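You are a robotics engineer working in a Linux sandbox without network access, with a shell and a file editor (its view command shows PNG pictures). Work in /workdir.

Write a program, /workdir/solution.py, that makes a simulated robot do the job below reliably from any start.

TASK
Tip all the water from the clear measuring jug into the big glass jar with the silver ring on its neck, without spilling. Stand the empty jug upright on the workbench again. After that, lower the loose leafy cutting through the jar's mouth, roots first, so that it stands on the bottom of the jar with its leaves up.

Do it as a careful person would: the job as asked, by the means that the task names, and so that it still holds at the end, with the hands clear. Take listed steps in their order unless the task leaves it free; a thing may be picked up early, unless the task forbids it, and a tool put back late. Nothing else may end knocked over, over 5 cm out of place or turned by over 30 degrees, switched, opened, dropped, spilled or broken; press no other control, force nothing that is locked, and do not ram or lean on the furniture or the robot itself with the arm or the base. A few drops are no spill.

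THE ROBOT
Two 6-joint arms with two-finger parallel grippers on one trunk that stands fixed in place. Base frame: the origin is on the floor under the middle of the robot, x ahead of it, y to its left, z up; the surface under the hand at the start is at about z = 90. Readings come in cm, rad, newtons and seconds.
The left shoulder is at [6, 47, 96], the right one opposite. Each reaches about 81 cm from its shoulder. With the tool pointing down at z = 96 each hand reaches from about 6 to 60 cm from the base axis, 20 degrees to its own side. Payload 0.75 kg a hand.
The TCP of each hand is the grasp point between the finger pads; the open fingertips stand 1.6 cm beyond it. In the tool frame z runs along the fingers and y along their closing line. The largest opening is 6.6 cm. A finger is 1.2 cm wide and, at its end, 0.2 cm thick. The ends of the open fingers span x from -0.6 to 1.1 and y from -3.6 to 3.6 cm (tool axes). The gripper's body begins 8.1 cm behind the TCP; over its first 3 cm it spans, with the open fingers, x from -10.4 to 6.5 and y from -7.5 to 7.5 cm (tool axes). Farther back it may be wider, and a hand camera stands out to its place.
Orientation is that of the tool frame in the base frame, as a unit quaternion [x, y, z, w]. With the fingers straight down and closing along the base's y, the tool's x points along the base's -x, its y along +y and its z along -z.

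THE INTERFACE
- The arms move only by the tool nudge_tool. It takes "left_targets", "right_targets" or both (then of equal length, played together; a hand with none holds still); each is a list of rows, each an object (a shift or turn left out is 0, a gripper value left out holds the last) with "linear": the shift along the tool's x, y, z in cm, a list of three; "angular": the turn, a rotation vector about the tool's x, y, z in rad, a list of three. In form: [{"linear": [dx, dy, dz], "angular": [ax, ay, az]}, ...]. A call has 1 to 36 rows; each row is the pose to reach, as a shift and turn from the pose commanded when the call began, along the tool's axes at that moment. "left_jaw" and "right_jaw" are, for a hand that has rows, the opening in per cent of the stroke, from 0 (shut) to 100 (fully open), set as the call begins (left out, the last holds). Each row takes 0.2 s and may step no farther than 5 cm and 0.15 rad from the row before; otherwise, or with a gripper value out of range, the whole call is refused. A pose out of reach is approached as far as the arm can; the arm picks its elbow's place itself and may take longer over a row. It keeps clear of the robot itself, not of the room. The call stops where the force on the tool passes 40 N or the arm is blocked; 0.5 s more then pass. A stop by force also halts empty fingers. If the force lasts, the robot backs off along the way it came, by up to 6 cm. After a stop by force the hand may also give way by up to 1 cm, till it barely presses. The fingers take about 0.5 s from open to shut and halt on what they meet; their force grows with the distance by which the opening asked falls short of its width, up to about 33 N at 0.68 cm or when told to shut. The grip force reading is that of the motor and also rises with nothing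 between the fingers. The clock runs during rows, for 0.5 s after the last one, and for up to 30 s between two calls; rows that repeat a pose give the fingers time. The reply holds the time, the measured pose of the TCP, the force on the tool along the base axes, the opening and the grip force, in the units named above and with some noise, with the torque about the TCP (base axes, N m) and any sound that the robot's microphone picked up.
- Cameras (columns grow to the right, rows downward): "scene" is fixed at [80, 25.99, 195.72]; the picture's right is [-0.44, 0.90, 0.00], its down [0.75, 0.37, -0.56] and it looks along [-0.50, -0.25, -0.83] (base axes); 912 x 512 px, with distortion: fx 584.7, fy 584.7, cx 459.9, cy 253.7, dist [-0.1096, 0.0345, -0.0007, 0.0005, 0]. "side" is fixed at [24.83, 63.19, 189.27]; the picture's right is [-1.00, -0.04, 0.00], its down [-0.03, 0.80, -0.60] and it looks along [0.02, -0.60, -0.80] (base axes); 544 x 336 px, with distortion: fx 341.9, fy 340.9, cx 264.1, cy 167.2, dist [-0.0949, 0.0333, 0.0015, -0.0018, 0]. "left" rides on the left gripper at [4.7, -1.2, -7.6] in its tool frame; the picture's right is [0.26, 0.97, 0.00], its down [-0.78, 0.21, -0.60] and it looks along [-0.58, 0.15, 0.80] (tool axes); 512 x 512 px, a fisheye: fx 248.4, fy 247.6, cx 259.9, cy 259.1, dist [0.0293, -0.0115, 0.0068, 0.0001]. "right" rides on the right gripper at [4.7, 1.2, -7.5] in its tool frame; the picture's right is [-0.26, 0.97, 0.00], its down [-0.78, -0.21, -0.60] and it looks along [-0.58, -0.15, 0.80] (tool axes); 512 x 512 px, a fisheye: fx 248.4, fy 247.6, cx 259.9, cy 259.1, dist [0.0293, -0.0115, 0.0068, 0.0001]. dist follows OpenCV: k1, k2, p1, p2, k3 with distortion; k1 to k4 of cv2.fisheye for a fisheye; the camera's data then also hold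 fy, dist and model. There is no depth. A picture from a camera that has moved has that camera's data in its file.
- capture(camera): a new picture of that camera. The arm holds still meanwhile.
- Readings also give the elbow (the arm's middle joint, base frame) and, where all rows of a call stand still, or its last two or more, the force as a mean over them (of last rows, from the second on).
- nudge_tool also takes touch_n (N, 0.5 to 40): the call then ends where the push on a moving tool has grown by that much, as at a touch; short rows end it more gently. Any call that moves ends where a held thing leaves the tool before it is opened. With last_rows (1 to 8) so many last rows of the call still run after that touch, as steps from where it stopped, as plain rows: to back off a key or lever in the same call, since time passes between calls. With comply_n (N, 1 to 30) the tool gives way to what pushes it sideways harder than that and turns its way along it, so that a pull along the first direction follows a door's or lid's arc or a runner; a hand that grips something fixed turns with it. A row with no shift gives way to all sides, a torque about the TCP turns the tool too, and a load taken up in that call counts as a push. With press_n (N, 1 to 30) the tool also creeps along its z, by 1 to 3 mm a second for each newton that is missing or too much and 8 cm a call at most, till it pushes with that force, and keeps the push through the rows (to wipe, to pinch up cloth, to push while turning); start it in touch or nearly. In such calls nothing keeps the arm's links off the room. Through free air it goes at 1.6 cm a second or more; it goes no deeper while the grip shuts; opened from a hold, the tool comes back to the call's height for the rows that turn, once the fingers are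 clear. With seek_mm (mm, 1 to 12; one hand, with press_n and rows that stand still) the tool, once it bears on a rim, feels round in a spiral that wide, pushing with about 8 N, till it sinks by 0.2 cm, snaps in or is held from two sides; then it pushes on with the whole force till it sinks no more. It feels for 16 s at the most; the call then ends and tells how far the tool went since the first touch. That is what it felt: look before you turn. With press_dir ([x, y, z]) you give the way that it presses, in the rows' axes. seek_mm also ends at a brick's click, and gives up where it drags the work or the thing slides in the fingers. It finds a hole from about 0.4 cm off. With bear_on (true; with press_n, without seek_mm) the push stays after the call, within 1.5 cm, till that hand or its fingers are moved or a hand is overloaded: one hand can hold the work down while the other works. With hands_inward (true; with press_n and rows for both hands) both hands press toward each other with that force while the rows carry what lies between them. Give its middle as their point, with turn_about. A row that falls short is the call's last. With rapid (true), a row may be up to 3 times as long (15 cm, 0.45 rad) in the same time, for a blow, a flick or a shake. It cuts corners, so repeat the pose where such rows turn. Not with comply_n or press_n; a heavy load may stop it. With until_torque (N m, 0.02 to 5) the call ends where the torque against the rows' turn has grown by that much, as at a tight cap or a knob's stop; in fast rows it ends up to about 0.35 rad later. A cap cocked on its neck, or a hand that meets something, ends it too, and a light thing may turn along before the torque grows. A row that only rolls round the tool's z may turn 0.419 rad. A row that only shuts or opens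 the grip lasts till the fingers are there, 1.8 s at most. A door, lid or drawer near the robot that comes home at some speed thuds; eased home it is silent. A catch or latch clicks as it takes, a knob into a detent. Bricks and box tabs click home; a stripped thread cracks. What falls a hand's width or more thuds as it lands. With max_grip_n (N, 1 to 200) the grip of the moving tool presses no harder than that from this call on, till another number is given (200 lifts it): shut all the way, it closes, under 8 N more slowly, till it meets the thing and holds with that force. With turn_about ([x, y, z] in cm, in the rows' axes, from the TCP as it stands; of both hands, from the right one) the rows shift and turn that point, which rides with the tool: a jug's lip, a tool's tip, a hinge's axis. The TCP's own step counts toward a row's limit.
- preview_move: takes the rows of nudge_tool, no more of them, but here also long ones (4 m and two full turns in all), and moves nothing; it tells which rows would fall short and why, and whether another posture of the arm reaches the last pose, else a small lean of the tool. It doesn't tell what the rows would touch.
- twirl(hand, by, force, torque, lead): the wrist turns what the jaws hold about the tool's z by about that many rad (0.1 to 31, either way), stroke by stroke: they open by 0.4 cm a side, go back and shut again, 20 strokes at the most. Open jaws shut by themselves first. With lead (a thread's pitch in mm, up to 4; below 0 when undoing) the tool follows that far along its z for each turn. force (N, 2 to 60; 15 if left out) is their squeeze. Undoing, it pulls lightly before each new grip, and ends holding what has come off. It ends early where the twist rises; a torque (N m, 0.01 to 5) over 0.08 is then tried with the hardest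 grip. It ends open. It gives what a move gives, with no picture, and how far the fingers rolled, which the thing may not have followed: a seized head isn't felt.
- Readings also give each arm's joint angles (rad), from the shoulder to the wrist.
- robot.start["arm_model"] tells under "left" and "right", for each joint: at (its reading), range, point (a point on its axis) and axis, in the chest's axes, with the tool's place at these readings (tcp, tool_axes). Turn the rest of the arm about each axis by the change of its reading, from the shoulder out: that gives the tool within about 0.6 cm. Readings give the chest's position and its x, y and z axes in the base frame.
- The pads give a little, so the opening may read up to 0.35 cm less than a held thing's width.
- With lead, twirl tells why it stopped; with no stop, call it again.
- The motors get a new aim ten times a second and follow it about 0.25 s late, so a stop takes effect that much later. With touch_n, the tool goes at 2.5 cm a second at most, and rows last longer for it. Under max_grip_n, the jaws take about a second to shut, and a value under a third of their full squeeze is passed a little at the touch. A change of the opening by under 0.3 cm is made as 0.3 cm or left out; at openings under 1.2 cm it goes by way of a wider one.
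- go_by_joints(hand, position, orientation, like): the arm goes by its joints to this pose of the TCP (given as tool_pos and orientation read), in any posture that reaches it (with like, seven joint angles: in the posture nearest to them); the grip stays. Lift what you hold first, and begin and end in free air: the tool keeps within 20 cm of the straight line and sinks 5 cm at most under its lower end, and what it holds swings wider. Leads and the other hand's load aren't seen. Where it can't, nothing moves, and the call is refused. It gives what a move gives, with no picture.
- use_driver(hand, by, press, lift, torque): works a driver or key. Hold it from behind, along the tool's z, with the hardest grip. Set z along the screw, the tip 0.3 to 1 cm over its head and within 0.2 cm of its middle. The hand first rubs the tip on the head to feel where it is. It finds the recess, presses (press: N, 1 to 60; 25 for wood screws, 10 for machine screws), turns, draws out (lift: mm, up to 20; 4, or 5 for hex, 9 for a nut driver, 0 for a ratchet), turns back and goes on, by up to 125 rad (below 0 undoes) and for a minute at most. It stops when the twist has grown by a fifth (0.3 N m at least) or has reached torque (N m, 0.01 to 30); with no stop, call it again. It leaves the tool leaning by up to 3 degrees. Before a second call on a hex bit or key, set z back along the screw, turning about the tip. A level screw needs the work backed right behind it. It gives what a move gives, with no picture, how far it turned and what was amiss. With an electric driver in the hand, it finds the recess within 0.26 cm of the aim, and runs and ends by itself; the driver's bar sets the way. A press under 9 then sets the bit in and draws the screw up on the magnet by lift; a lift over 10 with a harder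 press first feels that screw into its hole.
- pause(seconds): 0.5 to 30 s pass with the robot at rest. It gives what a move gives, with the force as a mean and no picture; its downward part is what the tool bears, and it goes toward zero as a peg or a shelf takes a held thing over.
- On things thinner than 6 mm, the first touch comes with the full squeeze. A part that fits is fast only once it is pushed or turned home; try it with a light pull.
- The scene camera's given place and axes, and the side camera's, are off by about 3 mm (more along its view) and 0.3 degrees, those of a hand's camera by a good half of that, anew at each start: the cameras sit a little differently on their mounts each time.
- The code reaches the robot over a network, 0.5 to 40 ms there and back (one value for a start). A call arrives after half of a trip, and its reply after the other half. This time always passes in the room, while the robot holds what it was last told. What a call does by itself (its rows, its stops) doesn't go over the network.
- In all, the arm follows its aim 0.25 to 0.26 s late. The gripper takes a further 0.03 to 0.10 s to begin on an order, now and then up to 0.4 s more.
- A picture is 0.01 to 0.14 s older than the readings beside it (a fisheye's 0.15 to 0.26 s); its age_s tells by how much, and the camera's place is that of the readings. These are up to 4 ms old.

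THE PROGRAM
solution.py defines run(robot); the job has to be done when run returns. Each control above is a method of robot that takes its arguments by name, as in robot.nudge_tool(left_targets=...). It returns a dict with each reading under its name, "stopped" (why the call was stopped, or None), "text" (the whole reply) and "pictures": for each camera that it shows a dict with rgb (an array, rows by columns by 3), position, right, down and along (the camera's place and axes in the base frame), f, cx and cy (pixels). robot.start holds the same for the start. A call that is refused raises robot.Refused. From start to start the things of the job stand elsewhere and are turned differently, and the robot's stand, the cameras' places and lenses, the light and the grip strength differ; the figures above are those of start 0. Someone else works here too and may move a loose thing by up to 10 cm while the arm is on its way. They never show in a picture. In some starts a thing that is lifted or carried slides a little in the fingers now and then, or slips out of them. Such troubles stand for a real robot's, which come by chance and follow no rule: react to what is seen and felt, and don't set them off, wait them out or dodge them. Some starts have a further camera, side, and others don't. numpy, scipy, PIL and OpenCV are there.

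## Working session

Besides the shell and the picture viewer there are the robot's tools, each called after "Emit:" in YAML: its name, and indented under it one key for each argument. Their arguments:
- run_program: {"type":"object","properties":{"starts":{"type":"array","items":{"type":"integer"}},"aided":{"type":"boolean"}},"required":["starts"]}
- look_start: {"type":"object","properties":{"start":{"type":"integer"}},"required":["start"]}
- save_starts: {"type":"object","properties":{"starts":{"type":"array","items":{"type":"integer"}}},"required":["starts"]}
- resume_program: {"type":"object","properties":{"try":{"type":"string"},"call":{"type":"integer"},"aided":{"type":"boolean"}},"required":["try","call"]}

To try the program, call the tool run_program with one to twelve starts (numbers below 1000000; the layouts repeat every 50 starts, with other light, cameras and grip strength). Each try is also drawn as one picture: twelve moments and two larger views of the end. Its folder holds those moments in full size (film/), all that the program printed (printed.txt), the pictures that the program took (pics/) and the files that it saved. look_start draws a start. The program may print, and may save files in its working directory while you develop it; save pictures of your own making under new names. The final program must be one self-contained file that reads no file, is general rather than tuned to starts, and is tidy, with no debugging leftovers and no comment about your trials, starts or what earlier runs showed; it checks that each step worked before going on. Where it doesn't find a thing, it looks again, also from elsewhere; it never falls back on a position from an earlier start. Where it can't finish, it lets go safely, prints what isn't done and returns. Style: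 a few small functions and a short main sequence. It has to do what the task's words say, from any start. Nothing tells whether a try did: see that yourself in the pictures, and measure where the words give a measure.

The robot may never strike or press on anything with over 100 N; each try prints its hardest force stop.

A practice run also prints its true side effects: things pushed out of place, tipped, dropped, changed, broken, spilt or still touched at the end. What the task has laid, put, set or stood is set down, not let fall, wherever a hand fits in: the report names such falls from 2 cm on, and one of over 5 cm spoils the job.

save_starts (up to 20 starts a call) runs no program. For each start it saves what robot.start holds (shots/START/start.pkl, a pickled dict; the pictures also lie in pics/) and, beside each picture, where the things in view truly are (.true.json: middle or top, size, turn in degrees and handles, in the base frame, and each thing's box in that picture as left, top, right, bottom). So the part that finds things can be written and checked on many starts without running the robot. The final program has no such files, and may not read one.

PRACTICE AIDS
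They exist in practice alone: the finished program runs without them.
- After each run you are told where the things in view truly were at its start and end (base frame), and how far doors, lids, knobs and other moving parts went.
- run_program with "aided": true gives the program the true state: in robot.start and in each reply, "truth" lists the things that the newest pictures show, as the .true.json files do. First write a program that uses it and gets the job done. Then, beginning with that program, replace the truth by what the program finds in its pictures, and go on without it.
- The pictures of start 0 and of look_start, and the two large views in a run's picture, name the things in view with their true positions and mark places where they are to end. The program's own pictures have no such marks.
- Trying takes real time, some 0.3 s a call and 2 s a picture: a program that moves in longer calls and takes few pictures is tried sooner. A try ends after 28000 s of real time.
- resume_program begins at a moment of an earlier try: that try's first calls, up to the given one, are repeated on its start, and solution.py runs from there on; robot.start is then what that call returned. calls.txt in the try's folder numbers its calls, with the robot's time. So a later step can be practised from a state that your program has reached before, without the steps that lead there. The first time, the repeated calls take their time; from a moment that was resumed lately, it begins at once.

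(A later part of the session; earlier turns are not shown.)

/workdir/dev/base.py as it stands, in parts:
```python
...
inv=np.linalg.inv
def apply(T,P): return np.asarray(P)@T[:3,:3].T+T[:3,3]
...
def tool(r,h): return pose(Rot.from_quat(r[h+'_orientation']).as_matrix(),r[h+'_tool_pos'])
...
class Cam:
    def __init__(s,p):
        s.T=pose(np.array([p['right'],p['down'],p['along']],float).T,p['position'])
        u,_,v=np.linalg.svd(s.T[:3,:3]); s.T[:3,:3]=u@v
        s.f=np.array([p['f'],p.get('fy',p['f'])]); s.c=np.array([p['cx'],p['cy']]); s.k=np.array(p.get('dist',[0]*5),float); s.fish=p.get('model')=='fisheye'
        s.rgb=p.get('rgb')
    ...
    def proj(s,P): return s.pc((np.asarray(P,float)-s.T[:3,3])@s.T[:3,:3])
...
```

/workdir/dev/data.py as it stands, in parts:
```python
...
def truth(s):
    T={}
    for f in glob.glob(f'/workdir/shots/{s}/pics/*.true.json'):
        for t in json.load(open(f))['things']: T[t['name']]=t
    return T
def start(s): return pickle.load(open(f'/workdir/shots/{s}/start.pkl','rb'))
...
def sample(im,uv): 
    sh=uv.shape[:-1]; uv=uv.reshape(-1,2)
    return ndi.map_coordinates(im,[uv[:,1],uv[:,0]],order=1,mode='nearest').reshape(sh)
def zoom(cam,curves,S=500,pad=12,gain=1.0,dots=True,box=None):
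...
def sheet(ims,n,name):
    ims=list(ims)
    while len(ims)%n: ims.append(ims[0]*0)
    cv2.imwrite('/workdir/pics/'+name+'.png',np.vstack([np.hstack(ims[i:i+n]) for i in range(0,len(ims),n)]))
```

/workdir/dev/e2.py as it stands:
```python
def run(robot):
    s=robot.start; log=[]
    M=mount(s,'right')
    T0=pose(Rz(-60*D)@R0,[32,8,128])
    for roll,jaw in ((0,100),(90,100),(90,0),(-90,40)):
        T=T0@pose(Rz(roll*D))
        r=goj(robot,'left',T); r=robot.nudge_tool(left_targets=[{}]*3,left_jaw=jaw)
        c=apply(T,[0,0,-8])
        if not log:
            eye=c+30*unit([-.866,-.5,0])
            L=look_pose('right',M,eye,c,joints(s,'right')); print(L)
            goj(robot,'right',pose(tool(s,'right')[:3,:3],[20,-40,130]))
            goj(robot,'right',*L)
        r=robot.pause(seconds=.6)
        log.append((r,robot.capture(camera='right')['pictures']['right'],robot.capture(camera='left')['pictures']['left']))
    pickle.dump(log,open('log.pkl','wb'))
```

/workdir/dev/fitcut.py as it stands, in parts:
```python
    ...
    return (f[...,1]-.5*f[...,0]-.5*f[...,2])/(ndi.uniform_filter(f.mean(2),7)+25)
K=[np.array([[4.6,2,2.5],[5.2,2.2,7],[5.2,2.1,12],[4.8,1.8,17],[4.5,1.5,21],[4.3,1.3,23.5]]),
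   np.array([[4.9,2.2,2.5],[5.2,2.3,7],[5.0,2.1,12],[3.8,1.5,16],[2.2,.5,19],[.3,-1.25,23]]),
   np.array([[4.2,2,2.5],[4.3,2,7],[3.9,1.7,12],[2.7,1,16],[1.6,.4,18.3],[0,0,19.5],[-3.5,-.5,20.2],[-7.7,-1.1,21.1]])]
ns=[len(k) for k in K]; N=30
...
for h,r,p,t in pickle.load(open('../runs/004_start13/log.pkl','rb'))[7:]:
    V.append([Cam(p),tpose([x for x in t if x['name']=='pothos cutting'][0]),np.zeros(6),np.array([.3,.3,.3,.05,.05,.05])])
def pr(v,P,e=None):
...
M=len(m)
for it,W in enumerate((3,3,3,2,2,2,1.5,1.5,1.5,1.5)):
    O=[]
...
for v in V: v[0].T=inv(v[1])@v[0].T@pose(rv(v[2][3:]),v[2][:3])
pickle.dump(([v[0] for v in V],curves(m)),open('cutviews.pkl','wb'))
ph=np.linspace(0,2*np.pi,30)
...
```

```bash
cd /workdir/dev; sed -i "s/goj(robot,'right',pose(tool(s,'right')\[:3,:3\],\[20,-40,130\]))/goj(robot,'right',pose(Rz(1.0)@Ry(.5)@R0,[24,-20,134]))/" e2.py; cat base.py e2.py > ../solution.py
```

```text
(no output)
```

Emit:
run_program:
  starts: [4]
  aided: true

```text
start 4: the program ran to its end; ended at 22 s after 22 calls; force stops 0; side effects: none; picture: runs/006_start4/film.png
truly, at the start (base frame, cm): measuring jug middle [46.6, 26.8, 97.2], turned -92.0 degrees; big mason jar middle [40.5, -2.7, 98.7], turned 100.0 degrees; workbench top top [68.5, -28.0, 90.0], turned -90.0 degrees; pothos cutting middle [41.1, -38.7, 103.9], turned 164.0 degrees; mason jar top [40.5, -2.7, 90.4], turned 100.0 degrees; bottle opener middle [45.5, 50.4, 90.6], turned -146.0 degrees; case clip middle [57.8, 52.1, 91.3], turned to -0.0 degrees (shut 0.0, open 90.0); 4 mm heat-shrink tube middle [60.8, 47.6, 90.7], turned -90.0 degrees; 4 mm heat-shrink tube middle [61.0, 48.1, 90.7], turned -90.0 degrees; 4 mm heat-shrink tube middle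 [60.8, 50.5, 90.7], turned -90.0 degrees; 4 mm heat-shrink tube middle [60.7, 50.9, 90.7], turned -90.0 degrees; 4 mm heat-shrink tube middle [60.9, 50.1, 90.7], turned -89.0 degrees; 4 mm heat-shrink tube middle [61.1, 48.5, 90.7], turned -90.0 degrees; 4 mm heat-shrink tube middle [61.0, 48.9, 90.7], turned -90.0 degrees; 4 mm heat-shrink tube middle [61.0, 49.7, 90.7], turned -90.0 degrees; 4 mm heat-shrink tube middle [61.1, 49.3, 90.7], turned -90.0 degrees
truly, at the end (base frame, cm): measuring jug middle [46.6, 26.8, 97.2], turned -92.0 degrees; big mason jar middle [40.5, -2.7, 98.7], turned 100.0 degrees; workbench top top [68.5, -28.0, 90.0], turned -90.0 degrees; pothos cutting middle [41.1, -38.7, 103.9], turned 164.0 degrees; mason jar top [40.5, -2.7, 90.4], turned 100.0 degrees; jar ring middle [40.5, -2.7, 106.6], turned 100.0 degrees
truly, parts that move: case clip turns from 0 (shut) to 90 (open) degrees: -0 at the start, -0 to -0 on the way, -0 at the end; second drone motor turns from 0 (shut) to 360 (open) degrees: -0 at the start, -0 to -0 on the way, -0 at the end
(array([[-1.18489802e-01, -5.48449958e-01,  8.27745619e-01,
         9.49037153e+00],
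       [-3.74704288e-01,  7.96682297e-01,  4.74229916e-01,
         4.33820274e+00],
       [-9.19541659e-01, -2.53968424e-01, -2.99905279e-01,
         1.30403789e+02],
       [ 0.00000000e+00,  0.00000000e+00,  0.00000000e+00,
         1.00000000e+00]]), array([ 1.87272373,  0.45321082,  0.55382193, -1.1982862 ,  1.55639499,
        0.70120389]))
```

```bash
cd /workdir/dev; cat > t6.py <<'E'
from data import *
log=pickle.load(open('../runs/006_start4/log.pkl','rb'))
ims=[];k=20
for i,(r,p,pl) in enumerate(log):
    c=Cam(p); T=tool(r,'left')
    U,Z=np.meshgrid(np.arange(-12*k,12*k)/k,np.arange(-26*k,4*k)/k)
    P=np.stack([U,0*U,Z] if i==0 else [0*U,U,Z],-1)
    uv=c.proj(apply(T,P)).astype(np.float32)
    im=cv2.remap(np.ascontiguousarray(c.rgb[...,::-1]),uv,None,cv2.INTER_CUBIC); im=(255*(im/255.)**.6).astype(np.uint8)
    for a in range(0,24):
        for b in range(0,30): cv2.circle(im,(a*k,b*k),1,(0,0,255),-1)
    for a in range(0,24,2): cv2.putText(im,str(a-12),(a*k,12),0,.4,(0,255,255))
    for b in range(0,30,2): cv2.putText(im,str(b-26),(0,b*k),0,.4,(0,255,255))
    ims.append(im)
sheet(ims,4,'a')
E
python3 t6.py
```

```text
(no output)
```

View /workdir/pics/a.png

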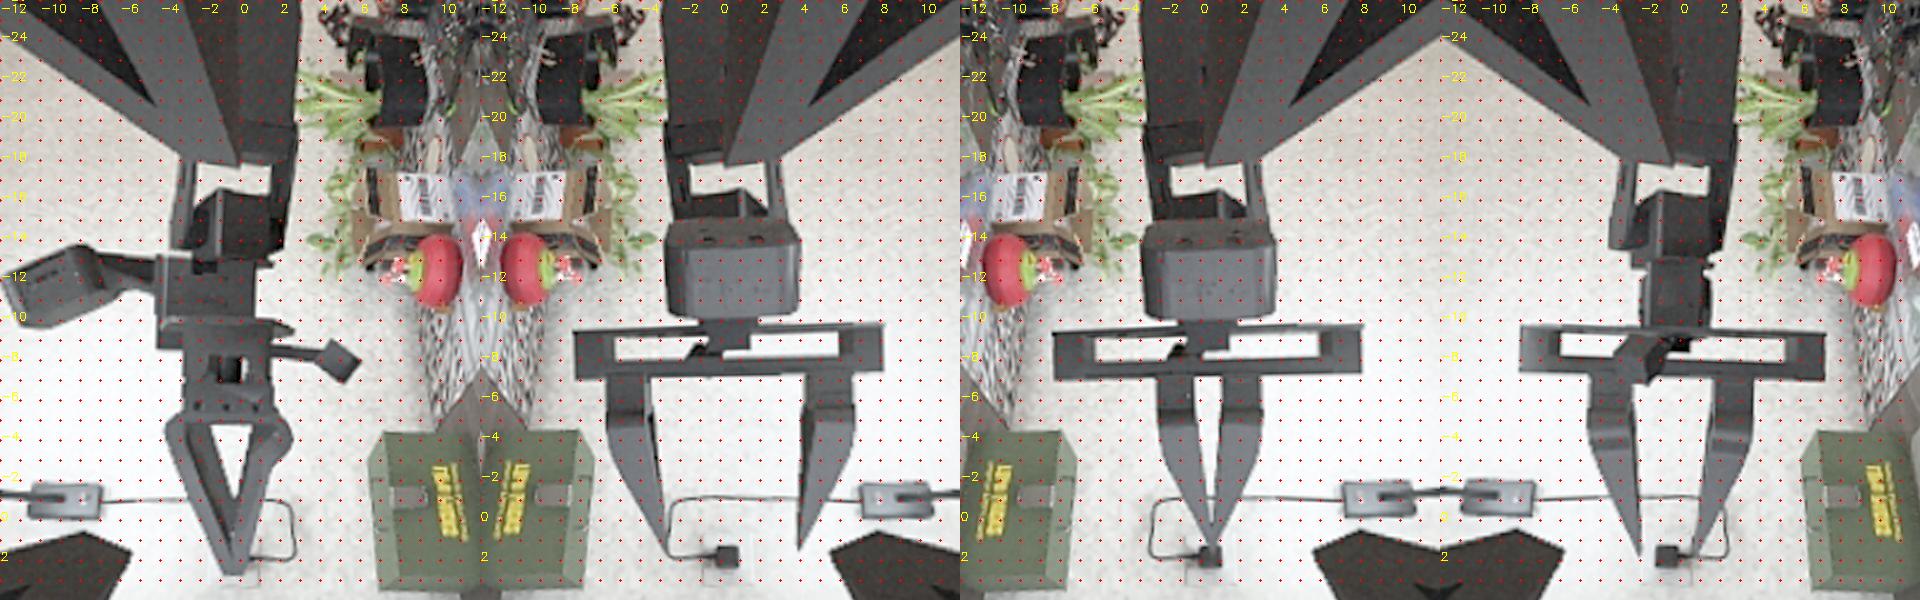

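```bash
cd /workdir/dev
sed -i 's/\[\[4.6,2,2.5\],\[5.2,2.2,7\],\[5.2,2.1,12\]/[[4.6,2,2.5],[4.8,2.2,7],[5.1,2.1,12]/; s/\[\[4.9,2.2,2.5\],\[5.2,2.3,7\],\[5.0,2.1,12\]/[[5.5,2.2,2.5],[5.5,2.3,7],[5.0,2.1,12]/; s/\[\[4.2,2,2.5\],\[4.3,2,7\],\[3.9,1.7,12\]/[[3.9,2,2.5],[3.9,2,7],[3.7,1.7,12]/; s/enumerate((3,3,3,2,2,2,1.5,1.5,1.5,1.5))/enumerate((2,2,1.5,1.5,1.5,1.5,1.2,1.2,1.2,1.2))/; s/np.array(\[.3,.3,.3,.05,.05,.05\])/np.array([.8,.8,.8,.06,.06,.06])/' fitcut.py; python3 fitcut.py | tail -9
cat > t7.py <<'E'
from data import *
V,C=pickle.load(open('cutviews.pkl','rb'))
ph=np.linspace(0,2*np.pi,30)
ims=[]
for c in [V[i] for i in (-6,-5,-4,-2)]:
    ims.append(zoom(c,[C[(C[:,2]<11)]]+[np.c_[4.7+2.7*np.cos(ph),2.1+2.7*np.sin(ph),0*ph+z] for z in (0,)],400,gain=1.3))
def green(rgb):
    f=rgb.astype(np.float32); return (f[...,1]-f[...,2])/(f.mean(2)+25)
k=40; X,Y=np.meshgrid(np.arange(0,10*k)/k,7-np.arange(10*k)/k)
for z in (0.3,1.2,2.2,3.2):
    A=np.mean([sample(green(c.rgb),c.proj(np.stack([X,Y,0*X+z],-1))) for c in V],0)
    im=cv2.cvtColor(np.clip(40+A*700,0,255).astype(np.uint8),cv2.COLOR_GRAY2BGR)
    for i in range(10):
        for j in range(10): cv2.circle(im,(i*k,j*k),1,(0,0,255),-1)
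        cv2.putText(im,str(i),(i*k,12),0,.4,(0,255,255)); cv2.putText(im,str(7-i),(0,i*k),0,.4,(0,255,255))
    ims.append(im)
sheet(ims,4,'a')
E
python3 t7.py
```

```text
[[[4.69, 2.52, 2.5], [5.14, 2.39, 6.97], [5.3, 2.02, 12.02], [4.87, 1.75, 16.99], [4.42, 1.44, 20.98], [4.19, 1.27, 23.49]], [[5.37, 2.12, 2.45], [5.37, 2.14, 7.31], [4.81, 2.38, 11.93], [3.82, 1.46, 16.35], [2.43, 0.58, 19.16], [0.37, -1.1, 23.09]], [[3.91, 2.01, 2.5], [3.98, 2.03, 6.99], [3.7, 1.61, 11.98], [2.74, 0.87, 16.02], [1.42, 0.36, 18.17], [-0.01, -0.0, 19.26], [-3.5, -0.51, 20.18], [-7.67, -1.14, 21.2]]]
[-0.78 -0.68 -0.37] [0.6 0.9 5.6]
[ 0.4  -0.14 -0.03] [-0.5  0.3  5.8]
[ 0.27  0.17 -0.27] [-3.9 -1.5  5.2]
[-0.01  0.29 -0.24] [-3.2 -2.1  1.9]
[0.19 0.55 0.01] [-3.  -3.6  2.8]
[ 0.44  0.47 -0.03] [-1.1 -4.7  1. ]
[ 0.42 -0.02 -0.07] [0.5 0.1 6.5]
[ 0.05  0.3  -0.62] [1.4 0.5 4.6]
```

View /workdir/pics/a.png

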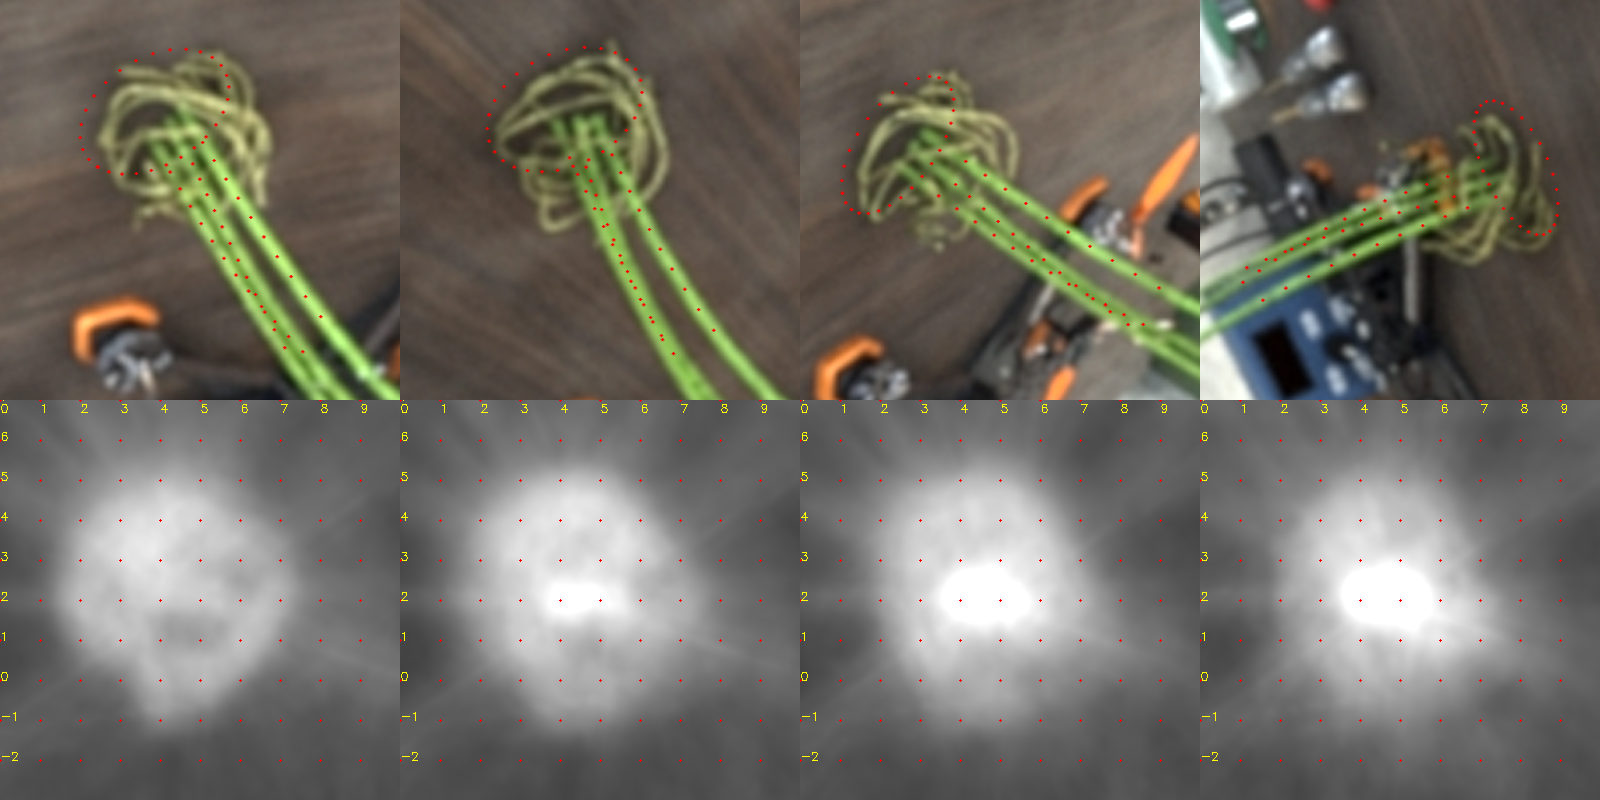

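```bash
mkdir -p /workdir/src; cd /workdir/src; cat > a_geometry.py <<'E'
"""Pour the jug into the jar, stand the jug down again, then stand the cutting in the jar.

Things are found by fitting line models to the pictures. Grasps and paths are chosen with a
model of the arm. Units are cm and rad; a pose is a 4 x 4 matrix in the base frame.
"""
from itertools import product

import cv2
import numpy as np
from numpy.linalg import inv, norm
from scipy import ndimage
from scipy.interpolate import CubicSpline
from scipy.optimize import least_squares
from scipy.spatial.transform import Rotation

DEG = np.pi / 180
BENCH = 90.0


class Trouble(Exception):
    """A step could not be done."""


# ---------------------------------------------------------------- poses

def shift(x=0.0, y=0.0, z=0.0):
    offset = np.stack(np.broadcast_arrays(x, y, z), -1)
    pose = np.tile(np.eye(4), offset.shape[:-1] + (1, 1))
    pose[..., :3, 3] = offset
    return pose


def turn(axis, angle):
    i, j = {"x": (1, 2), "y": (2, 0), "z": (0, 1)}[axis]
    pose = np.tile(np.eye(4), np.shape(angle) + (1, 1))
    pose[..., i, i] = pose[..., j, j] = np.cos(angle)
    pose[..., j, i] = np.sin(angle)
    pose[..., i, j] = -np.sin(angle)
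    return pose


def from_vector(vector):
    """The pose for a shift and a rotation vector."""
    vector = np.asarray(vector, float)
    pose = shift(*vector[..., :3].T)
    pose[..., :3, :3] = Rotation.from_rotvec(vector[..., 3:]).as_matrix()
    return pose


def to_vector(pose):
    return np.concatenate([pose[..., :3, 3], Rotation.from_matrix(pose[..., :3, :3]).as_rotvec()], -1)


def place(pose, points):
    """Points (n x 3) moved by one pose or by each of several."""
    return points @ np.swapaxes(pose[..., :3, :3], -1, -2) + pose[..., None, :3, 3]


def wrap(angle):
    return (angle + np.pi) % (2 * np.pi) - np.pi


def heading(pose):
    return np.arctan2(pose[1, 0], pose[0, 0])


def lean(pose):
    return np.arccos(np.clip(pose[2, 2], -1, 1))


def standing(x, y, yaw=0.0):
    return shift(x, y, BENCH) @ turn("z", yaw)


def line(start, end, count):
    """Poses evenly spaced from start to end."""
    return start @ from_vector(np.linspace(0, 1, count)[:, None] * to_vector(inv(start) @ end))


def grid(*axes):
    return [a.ravel() for a in np.meshgrid(*axes, indexing="ij")]


E
cat > b_things.py <<'E'
# ---------------------------------------------------------------- the things

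def curve(knots, spacing):
    knots = np.array(knots, float)
    run = np.r_[0, np.cumsum(norm(np.diff(knots, axis=0), axis=1))]
    return CubicSpline(run, knots, bc_type="natural")(np.linspace(0, run[-1], int(run[-1] / spacing) + 1))


def circle(radius, z, count, span=np.pi):
    angle = np.linspace(-span, span, count, endpoint=False) + span / count
    radius = radius(abs(angle)) if callable(radius) else radius
    return np.c_[radius * np.cos(angle), radius * np.sin(angle), np.full(count, z)]


class Lines:
    """Lines, each (points, half width), that stand out in one channel by about `contrast`."""

    def __init__(self, channel, contrast, *lines):
        self.channel, self.contrast = channel, contrast
        self.points = np.vstack([points for points, _ in lines])
        steps = np.vstack([np.gradient(points, axis=0) for points, _ in lines])
        self.ahead = self.points + 0.2 * steps / norm(steps, axis=1)[:, None]
        self.radius = np.concatenate([np.full(len(points), radius) for points, radius in lines])


class Thing:
    """`lines` give its pose, `core` its place at any yaw, `balls` (x, y, z, radius) its bulk."""

    def __init__(self, name, lines, core, balls, yaws):
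        self.name, self.lines, self.core, self.yaws = name, lines, core, yaws
        self.balls = np.vstack([np.c_[np.atleast_2d(p), np.full(len(np.atleast_2d(p)), r)] for p, r in balls])


def rim_radius(angle):
    """The jug's rim, by the angle from its handle; the spout lies opposite."""
    return np.interp(angle / DEG, [120, 135, 147, 155, 162, 168, 174, 180],
                     [5.86, 5.9, 6.01, 6.25, 6.57, 6.9, 7.05, 7.08])


JUG_HEIGHT, JAR_HEIGHT, JAR_FLOOR = 14.45, 17.4, 0.4
LIP = np.array([-7.05, 0.0, JUG_HEIGHT])
HANDLE = curve([[6.6, 0, 13.5], [7.6, 0, 13.45], [8.7, 0, 13.2]], 0.3)
STEMS = [
    [[0.19, 0.52, 2.5], [0.64, 0.39, 7], [0.8, 0.02, 12], [0.37, -0.25, 17], [-0.08, -0.56, 21], [-0.31, -0.73, 23.5]],
    [[0.87, 0.12, 2.5], [0.87, 0.14, 7.3], [0.31, 0.38, 11.9], [-0.68, -0.54, 16.35], [-2.07, -1.42, 19.15],
     [-4.13, -3.1, 23.1]],
    [[-0.59, 0, 2.5], [-0.52, 0.03, 7], [-0.8, -0.39, 12], [-1.76, -1.13, 16], [-3.08, -1.64, 18.2],
     [-4.5, -2, 19.26], [-8, -2.5, 20.2], [-12.2, -3.14, 21.2]]]
LEAVES = np.array([[0.1, -0.7, 25.3], [-5.8, -5.3, 25.3]])
ALL_YAWS = np.arange(0, 360, 6) * DEG

JUG = Thing("jug",
            Lines("grey", 0.06, (circle(rim_radius, JUG_HEIGHT, 90), 0.1), (HANDLE, 1.0)),
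            Lines("grey", 0.06, (circle(5.9, JUG_HEIGHT, 36), 0.1)),
            [(circle(3.8, 12.6, 10), 2.3), (circle(3.2, 7.5, 8), 2.4), (circle(2.8, 2.0, 8), 2.2),
             ([-6, 0, 13.6], 1.2), (curve([[8, 0, 13], [9.5, 0, 11], [9.4, 0, 4]], 2.2), 1.3)], ALL_YAWS)
JAR = Thing("jar",
            Lines("grey", 0.3, (circle(3.97, JAR_HEIGHT, 48), 0.36)),
            Lines("grey", 0.3, (circle(3.97, JAR_HEIGHT, 24), 0.36)),
            [(circle(3.3, 16.3, 12), 1.2), (circle(2.5, 12.5, 8), 2.5), ([[0, 0, 8], [0, 0, 4]], 5.0)], [0.0])
CUTTING = Thing("cutting",
                Lines("green", 0.08, *[(curve(stem, 0.6), 0.2) for stem in STEMS]),
                Lines("green", 0.05, (curve([[0.2, 0.2, 2], [0.1, 0, 13]], 0.6), 0.8)),
                [([0, 0, 2], 3.0), (curve([[0, 0, 6], [0.2, 0, 13], [-0.1, -0.5, 22]], 2.5), 1.2),
                 (curve(STEMS[1][3:], 2), 0.6), (curve(STEMS[2][3:], 1.8), 0.6),
                 (LEAVES[0], 2.0), (LEAVES[1], 2.9)], ALL_YAWS)


E
cat > c_vision.py <<'E'
# ---------------------------------------------------------------- seeing

class View:
    """A picture with its camera; `balls` are the robot's parts, which hide what lies behind them."""

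    def __init__(self, picture, balls):
        axes = Rotation.from_matrix(np.array([picture[k] for k in ("right", "down", "along")], float).T)
        self.pose = from_vector(np.r_[picture["position"], axes.as_rotvec()])
        self.focal = np.array([picture["f"], picture.get("fy", picture["f"])])
        self.centre = np.array([picture["cx"], picture["cy"]])
        self.dist = np.r_[picture.get("dist", []), np.zeros(5)]
        self.on_hand = picture.get("model") == "fisheye"
        self.doubt = np.repeat([0.5, 3.5 * DEG] if self.on_hand else [0.25, 0.2 * DEG], 3)
        balls = np.c_[place(inv(self.pose), balls[:, :3]), balls[:, 3]]
        self.balls = balls[norm(balls[:, :3], axis=1) > balls[:, 3] + 0.5]
        rgb = cv2.GaussianBlur(picture["rgb"].astype(np.float32), (0, 0), 0.8 if self.on_hand else 0.65)
        grey = rgb.mean(2)
        green = (rgb[..., 1] - (rgb[..., 0] + rgb[..., 2]) / 2) / (cv2.blur(grey, (7, 7)) + 25)
        self.maps = {"grey": np.log(grey + 15), "green": green}

    def pixels(self, points):
        """The pixels of points given in the camera's frame."""
        k, x, y, z = self.dist, points[..., 0], points[..., 1], points[..., 2]
        if self.on_hand:
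            off = np.hypot(x, y) + 1e-9
            angle = np.arctan2(off, z)
            scale = angle * np.polyval([k[3], k[2], k[1], k[0], 1], angle ** 2) / off
            u, v = x * scale, y * scale
        else:
            x, y = x / z, y / z
            r2 = x * x + y * y
            scale = np.polyval([k[4], k[1], k[0], 1], r2)
            u = x * scale + 2 * k[2] * x * y + k[3] * (r2 + 2 * x * x)
            v = y * scale + 2 * k[3] * x * y + k[2] * (r2 + 2 * y * y)
        return np.stack([u, v], -1) * self.focal + self.centre

    def sees(self, points):
        """Which points, given in the camera's frame, lie in the picture and are not hidden."""
        pixel, distance = self.pixels(points), norm(points, axis=-1)
        inside = np.all((pixel > 4) & (pixel < np.array(self.maps["grey"].shape[::-1]) - 5), -1)
        along = points / distance[:, None] @ self.balls[:, :3].T
        hit = np.sum(self.balls[:, :3] ** 2, 1) - along ** 2 < (0.85 * self.balls[:, 3]) ** 2
        return inside & (points[:, 2] > 0.45 * distance) & ~np.any(hit & (along > 0) & (along < distance[:, None]), 1)

    def trace(self, lines, local):
        """Pixels, normals and half widths of lines at poses given in the camera's frame."""
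        points = place(local, lines.points)
        pixel = self.pixels(points)
        step = self.pixels(place(local, lines.ahead)) - pixel
        normal = step[..., ::-1] * [1, -1] / (norm(step, axis=-1, keepdims=True) + 1e-9)
        return pixel, normal, lines.radius * self.focal[0] / norm(points, axis=-1)

    def ridge(self, lines, pixel, normal, width):
        """How a band of that half width stands out from both its sides; 1 is a plain line."""
        def at(offset):
            where = (pixel + normal * offset[..., None]).astype(np.float32)
            return cv2.remap(self.maps[lines.channel], where, None, cv2.INTER_LINEAR, borderMode=cv2.BORDER_REPLICATE)
        one, other = at(width + 1.8), at(-width - 1.8)
        middle = (at(0.6 * width) + at(-0.6 * width) + at(0 * width)) / 3
        return (middle - 0.75 * np.maximum(one, other) - 0.25 * np.minimum(one, other)) / lines.contrast

    def support(self, lines, poses, shown=True):
        """For each pose, the share of the lines that the picture bears out."""
        parts = np.array_split(inv(self.pose) @ poses, len(poses) // 3000 + 1)
        ridges = (self.ridge(lines, *self.trace(lines, part)) for part in parts)
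        return np.concatenate([(np.clip(ridge, -0.4, 1) * shown).mean(1) for ridge in ridges])

    def marks(self, lines, pose, reach):
        """Where the picture has the lines, looking `reach` pixels across them: pixels, normals, weights."""
        local = inv(self.pose) @ pose
        pixel, normal, width = self.trace(lines, local)
        offsets = np.linspace(-reach, reach, 25)
        tried = pixel + offsets[:, None, None] * normal
        ridge = self.ridge(lines, tried, normal, width)
        best, each = ridge.argmax(0), np.arange(len(pixel))
        weight = np.clip(ridge[best, each], 0, 1) * (abs(offsets[best]) < reach) * self.sees(place(local, lines.points))
        return tried[best, each], normal, weight / np.maximum(1, width / 3)


def candidates(thing, view, count=6):
    """The likeliest poses in one picture of a thing that stands on the bench."""
    xs, ys = np.arange(16, 70, 0.3), np.arange(-60, 60, 0.3)
    score = view.support(thing.core, standing(*grid(xs, ys))).reshape(len(xs), len(ys))
    peaks = np.argwhere(score == ndimage.maximum_filter(score, 9))
    near = np.arange(-0.9, 1, 0.225)
    for i, j in peaks[np.argsort(-score[tuple(peaks.T)])[:count]]:
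        poses = standing(*grid(xs[i] + near, ys[j] + near, thing.yaws))
        yield poses[view.support(thing.lines, poses).argmax()]


def aim(view, things):
    """Turn a view's camera, within its doubt, onto things {thing: pose}; gives their support."""
    span = 2.2 * view.doubt[3] + 0.5 * DEG
    step = min(span / 12, 0.45 * DEG)
    pan, roll = np.arange(-span, span + step / 2, step), np.linspace(-span, span, 7) if view.on_hand else [0.0]
    turns = from_vector(np.stack(grid([0], [0], [0], pan, pan, roll), -1))
    moves = view.pose @ inv(turns) @ inv(view.pose)
    score = sum(view.support(thing.lines, moves @ pose, view.sees(place(inv(view.pose) @ pose, thing.lines.points)))
                for thing, pose in things.items()) / len(things)
    return view.pose @ turns[score.argmax()], score.max()


E
cd ../dev; cat > lib.py <<'E'
import glob as _g
for _f in sorted(_g.glob('/workdir/src/[a-z]_*.py')): exec(compile(open(_f).read(),_f,'exec'))
import pickle, json, time, sys
def truth(s):
    T={}
    for f in _g.glob(f'/workdir/shots/{s}/pics/*.true.json'):
        for t in json.load(open(f))['things']: T[t['name']]=t
    return T
def start(s): return pickle.load(open(f'/workdir/shots/{s}/start.pkl','rb'))
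NAMES={JUG:'measuring jug',JAR:'big mason jar',CUTTING:'pothos cutting'}
OFF={JUG:(-1.5,0,0),JAR:(0,0,0),CUTTING:(4.5,2,0)}
def tpose(T,th):
    t=T[NAMES[th]]; return standing(t['centre'][0],t['centre'][1],0 if th is JAR else t['yaw']*DEG)@shift(*OFF[th])
def sheet(ims,n,name='a'):
    ims=list(ims)
    while len(ims)%n: ims.append(ims[0]*0)
    cv2.imwrite('/workdir/pics/'+name+'.png',np.vstack([np.hstack(ims[i:i+n]) for i in range(0,len(ims),n)]))
def zoom(view,rgb,P,S=400,pad=14,gain=1.3,dots=True):
    uv=view.pixels(place(inv(view.pose),P)); lo,hi=uv.min(0),uv.max(0); c=(lo+hi)/2; h=(hi-lo).max()/2+pad; k=S/(2*h)
    M=np.array([[k,0,-(c[0]-h)*k],[0,k,-(c[1]-h)*k]])
    o=np.clip(cv2.warpAffine(np.ascontiguousarray(rgb[...,::-1]),M,(S,S),flags=cv2.INTER_CUBIC)*float(gain),0,255).astype(np.uint8)
    if dots:
        for p,v in zip((uv-(c-h))*k,view.sees(place(inv(view.pose),P))): cv2.circle(o,(int(round(p[0]*16)),int(round(p[1]*16))),16,(0,0,255) if v else (255,0,0),-1,cv2.LINE_AA,4)
    return o
np.set_printoptions(precision=2,suppress=True,linewidth=170)
E
cat > v1.py <<'E'
from lib import *
cam=sys.argv[1]
for s in range(30):
    d=start(s); T=truth(s); v=View(d['pictures'][cam],np.zeros((0,4))); o=f'{s:2d}'
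    t0=time.time()
    for th in (JUG,JAR,CUTTING):
        C=list(candidates(th,v)); sc=v.support(th.lines,np.array(C)); tp=tpose(T,th)
        e=np.array([norm(c[:2,3]-tp[:2,3]) for c in C]); b=sc.argmax()
        o+=f" | {e[b]:5.1f} {wrap(heading(C[b])-heading(tp))/DEG:5.0f} sc {sc[b]:.2f} rank {b} false {np.max(sc[e>3],initial=0):.2f}"
    print(o,round(time.time()-t0,1))
E
python3 v1.py scene
```

```text
 0 |   0.4    -2 sc 0.94 rank 0 false 0.38 |   0.6     0 sc 1.00 rank 0 false 0.33 |   1.2     1 sc 0.71 rank 5 false 0.38 3.5
 1 |   0.6     2 sc 0.84 rank 0 false 0.44 |   1.4     0 sc 1.00 rank 0 false 0.39 |   0.6   -42 sc 0.22 rank 0 false 0.12 3.7
 2 |   0.5     1 sc 0.85 rank 0 false 0.64 |   0.7     0 sc 1.00 rank 0 false 0.36 |   0.2    -2 sc 0.68 rank 5 false 0.00 3.7
 3 |   0.5    -2 sc 0.85 rank 0 false 0.81 |   0.5     0 sc 1.00 rank 0 false 0.52 |   0.5     1 sc 0.82 rank 0 false 0.17 3.5
 4 |   0.5     2 sc 0.93 rank 0 false 0.53 |   0.6     0 sc 1.00 rank 0 false 0.47 |   0.2    -2 sc 0.80 rank 0 false 0.29 4.0
 5 |  81.7    22 sc 0.88 rank 0 false 0.88 |   0.8     0 sc 1.00 rank 0 false 0.36 |   1.6    -1 sc 0.68 rank 0 false 0.17 3.9
 6 |   0.8    -3 sc 0.89 rank 0 false 0.46 |   0.5     0 sc 1.00 rank 0 false 0.29 |   1.3    -2 sc 0.63 rank 0 false 0.18 4.2
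 7 |   0.3    -2 sc 0.90 rank 0 false 0.60 |   0.7     0 sc 1.00 rank 0 false 0.39 |   2.4    -1 sc 0.54 rank 3 false 0.41 3.9
 8 |   0.8     2 sc 0.89 rank 0 false 0.42 |   0.7     0 sc 1.00 rank 0 false 0.31 |   0.6     1 sc 0.63 rank 1 false 0.32 3.8
 9 |   0.5    -1 sc 0.82 rank 0 false 0.56 |   0.8     0 sc 0.99 rank 0 false 0.50 |   0.5    -4 sc 0.72 rank 3 false 0.00 4.2
10 |   0.1     2 sc 0.85 rank 0 false 0.39 |   0.4     0 sc 1.00 rank 0 false 0.35 |   0.4    -1 sc 0.33 rank 0 false 0.14 3.7
11 |   0.9    -5 sc 0.71 rank 0 false 0.70 |   0.8     0 sc 1.00 rank 0 false 0.54 |   1.1    -1 sc 0.86 rank 4 false 0.00 3.5
12 |   0.5     0 sc 0.94 rank 0 false 0.42 |   0.8     0 sc 1.00 rank 0 false 0.41 |   1.0    -1 sc 0.78 rank 4 false 0.00 3.7
13 |   0.3     0 sc 0.89 rank 0 false 0.47 |   0.2     0 sc 1.00 rank 0 false 0.36 |   1.6   -13 sc 0.47 rank 1 false 0.37 3.3
14 |  90.0   111 sc 0.79 rank 1 false 0.79 |   0.5     0 sc 1.00 rank 0 false 0.48 |   0.7    -3 sc 0.83 rank 0 false 0.53 3.6
15 |   1.0    -2 sc 0.92 rank 0 false 0.44 |   0.8     0 sc 1.00 rank 0 false 0.39 |   0.8    -1 sc 0.86 rank 1 false 0.33 3.7
16 |   0.5     1 sc 0.97 rank 0 false 0.46 |   0.6     0 sc 1.00 rank 0 false 0.37 |   6.7   175 sc 0.47 rank 4 false 0.47 3.5
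17 |  93.7  -105 sc 0.79 rank 0 false 0.79 |   0.2     0 sc 1.00 rank 0 false 0.49 |   0.7    -3 sc 0.74 rank 0 false 0.57 3.9
18 |   0.6    -2 sc 0.84 rank 0 false 0.42 |   1.2     0 sc 1.00 rank 0 false 0.37 |   0.9    -1 sc 0.53 rank 1 false 0.00 3.1
19 |   0.3     3 sc 0.90 rank 0 false 0.45 |   0.7     0 sc 1.00 rank 0 false 0.32 |   1.0    -6 sc 0.26 rank 0 false 0.17 3.3
20 |   0.2    -4 sc 0.67 rank 0 false 0.43 |   1.0     0 sc 1.00 rank 0 false 0.32 |   0.6     1 sc 0.49 rank 0 false 0.35 3.9
21 |   0.4    -1 sc 0.89 rank 0 false 0.83 |   0.6     0 sc 1.00 rank 0 false 0.49 |   5.2  -150 sc 0.67 rank 5 false 0.67 4.1
22 |   0.1     1 sc 0.87 rank 0 false 0.47 |   0.4     0 sc 1.00 rank 0 false 0.34 |   0.2     0 sc 0.67 rank 2 false 0.27 4.2
23 |   0.6    -1 sc 0.96 rank 0 false 0.79 |   1.0     0 sc 1.00 rank 0 false 0.54 |   1.7     2 sc 0.74 rank 5 false 0.00 3.7
24 |   1.3     2 sc 0.76 rank 0 false 0.45 |   1.3     0 sc 0.97 rank 0 false 0.51 |  38.6    64 sc 0.37 rank 4 false 0.37 4.5
25 |   0.5     4 sc 0.84 rank 0 false 0.57 |   0.9     0 sc 1.00 rank 0 false 0.31 |  14.3    17 sc 0.65 rank 1 false 0.65 3.9
26 |   0.5     2 sc 0.80 rank 0 false 0.44 |   0.8     0 sc 1.00 rank 0 false 0.39 |   0.5    -1 sc 0.61 rank 0 false 0.36 3.9
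27 |   0.5     0 sc 0.77 rank 0 false 0.61 |   0.3     0 sc 1.00 rank 0 false 0.45 |   0.6    -2 sc 0.84 rank 0 false 0.24 3.8
28 |  90.2  -114 sc 0.77 rank 0 false 0.77 |   0.6     0 sc 1.00 rank 0 false 0.33 |   1.4    11 sc 0.47 rank 0 false 0.23 3.9
29 |   0.8     5 sc 0.84 rank 0 false 0.49 |   0.6     0 sc 0.99 rank 0 false 0.52 |   7.0  -159 sc 0.64 rank 4 false 0.64 3.6
```

```bash
cd /workdir/dev; cat > v2.py <<'E'
from lib import *
def chans(rgb):
    f=cv2.GaussianBlur(rgb.astype(np.float32),(0,0),.65); R,G,B=f[...,0],f[...,1],f[...,2]; g=f.mean(2); L=lambda x,c=15:np.log(x+c)
    return {'old':(G-(R+B)/2)/(cv2.blur(g,(7,7))+25),'gb':L(G)-L(B),'g-rb':L(G)-.5*L(R)-.5*L(B),'g-.3r':L(G)-.3*L(R)-.7*L(B),'g.8':.85*L(G)-.3*L(R)-.7*L(B),
     'min':np.minimum(L(G)-L(B),2*(L(G)-L(R))+.1)}
res={}
rng=np.random.default_rng(0)
for s in range(30):
    d=start(s); T=truth(s); p=d['pictures']['scene']; v=View(p,np.zeros((0,4))); tp=tpose(T,CUTTING)
    v.pose,_=aim(v,{CUTTING:tp})
    P=standing(rng.uniform(25,60,2000),rng.uniform(-50,30,2000),rng.uniform(0,7,2000))
    for k,m in chans(p['rgb']).items():
        v.maps['green']=m; L=CUTTING.lines
        r=v.ridge(L,*v.trace(L,(inv(v.pose)@tp)[None]))*L.contrast; b=v.ridge(L,*v.trace(L,inv(v.pose)@P))*L.contrast
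        res.setdefault(k,[]).append((np.median(r),np.percentile(b,90),np.percentile(b,99)))
for k,x in res.items():
    x=np.array(x); print(k,'sig',np.sort(x[:,0])[[0,2,5,15,29]]*100,'p90',np.sort(x[:,1])[[0,15,29]]*100,'p99',np.sort(x[:,2])[[0,15,29]]*100,'snr',np.sort(x[:,0]/x[:,1])[[0,2,5,15]])
ims=[]
for s,th in ((5,JUG),(14,JUG),(21,CUTTING),(25,CUTTING),(24,CUTTING),(29,CUTTING),(1,CUTTING),(19,CUTTING)):
    d=start(s); p=d['pictures']['scene']; v=View(p,np.zeros((0,4))); C=list(candidates(th,v)); sc=v.support(th.lines,np.array(C))
    ims.append(zoom(v,p['rgb'],place(C[sc.argmax()],th.lines.points),300,pad=25))
sheet(ims,4)
E
python3 v2.py
```

```text
old sig [ 2.37  3.02  4.89  8.12 14.26] p90 [0.43 0.82 1.37] p99 [2.24 3.69 6.96] snr [ 3.3   4.41  5.01 10.13]
gb sig [ 2.65  4.71  6.51 10.92 17.76] p90 [0.65 1.26 2.14] p99 [ 4.47  6.97 10.59] snr [1.24 3.97 5.4  8.49]
g-rb sig [ 2.82  4.13  4.84  8.4  13.22] p90 [0.48 0.94 1.63] p99 [3.02 4.02 6.56] snr [1.74 3.99 5.24 9.65]
g-.3r sig [ 2.62  4.53  5.23  9.59 14.59] p90 [0.51 1.   1.75] p99 [3.42 4.6  7.74] snr [1.49 4.34 5.7  9.5 ]
g.8 sig [ 0.61  2.74  5.53  7.68 12.27] p90 [0.72 1.27 2.17] p99 [5.51 6.74 8.81] snr [0.28 2.84 3.69 6.41]
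min sig [ 4.51  5.49  6.61 11.54 19.82] p90 [1.09 2.3  3.63] p99 [ 6.44 10.5  14.88] snr [1.82 2.49 2.74 5.43]
```

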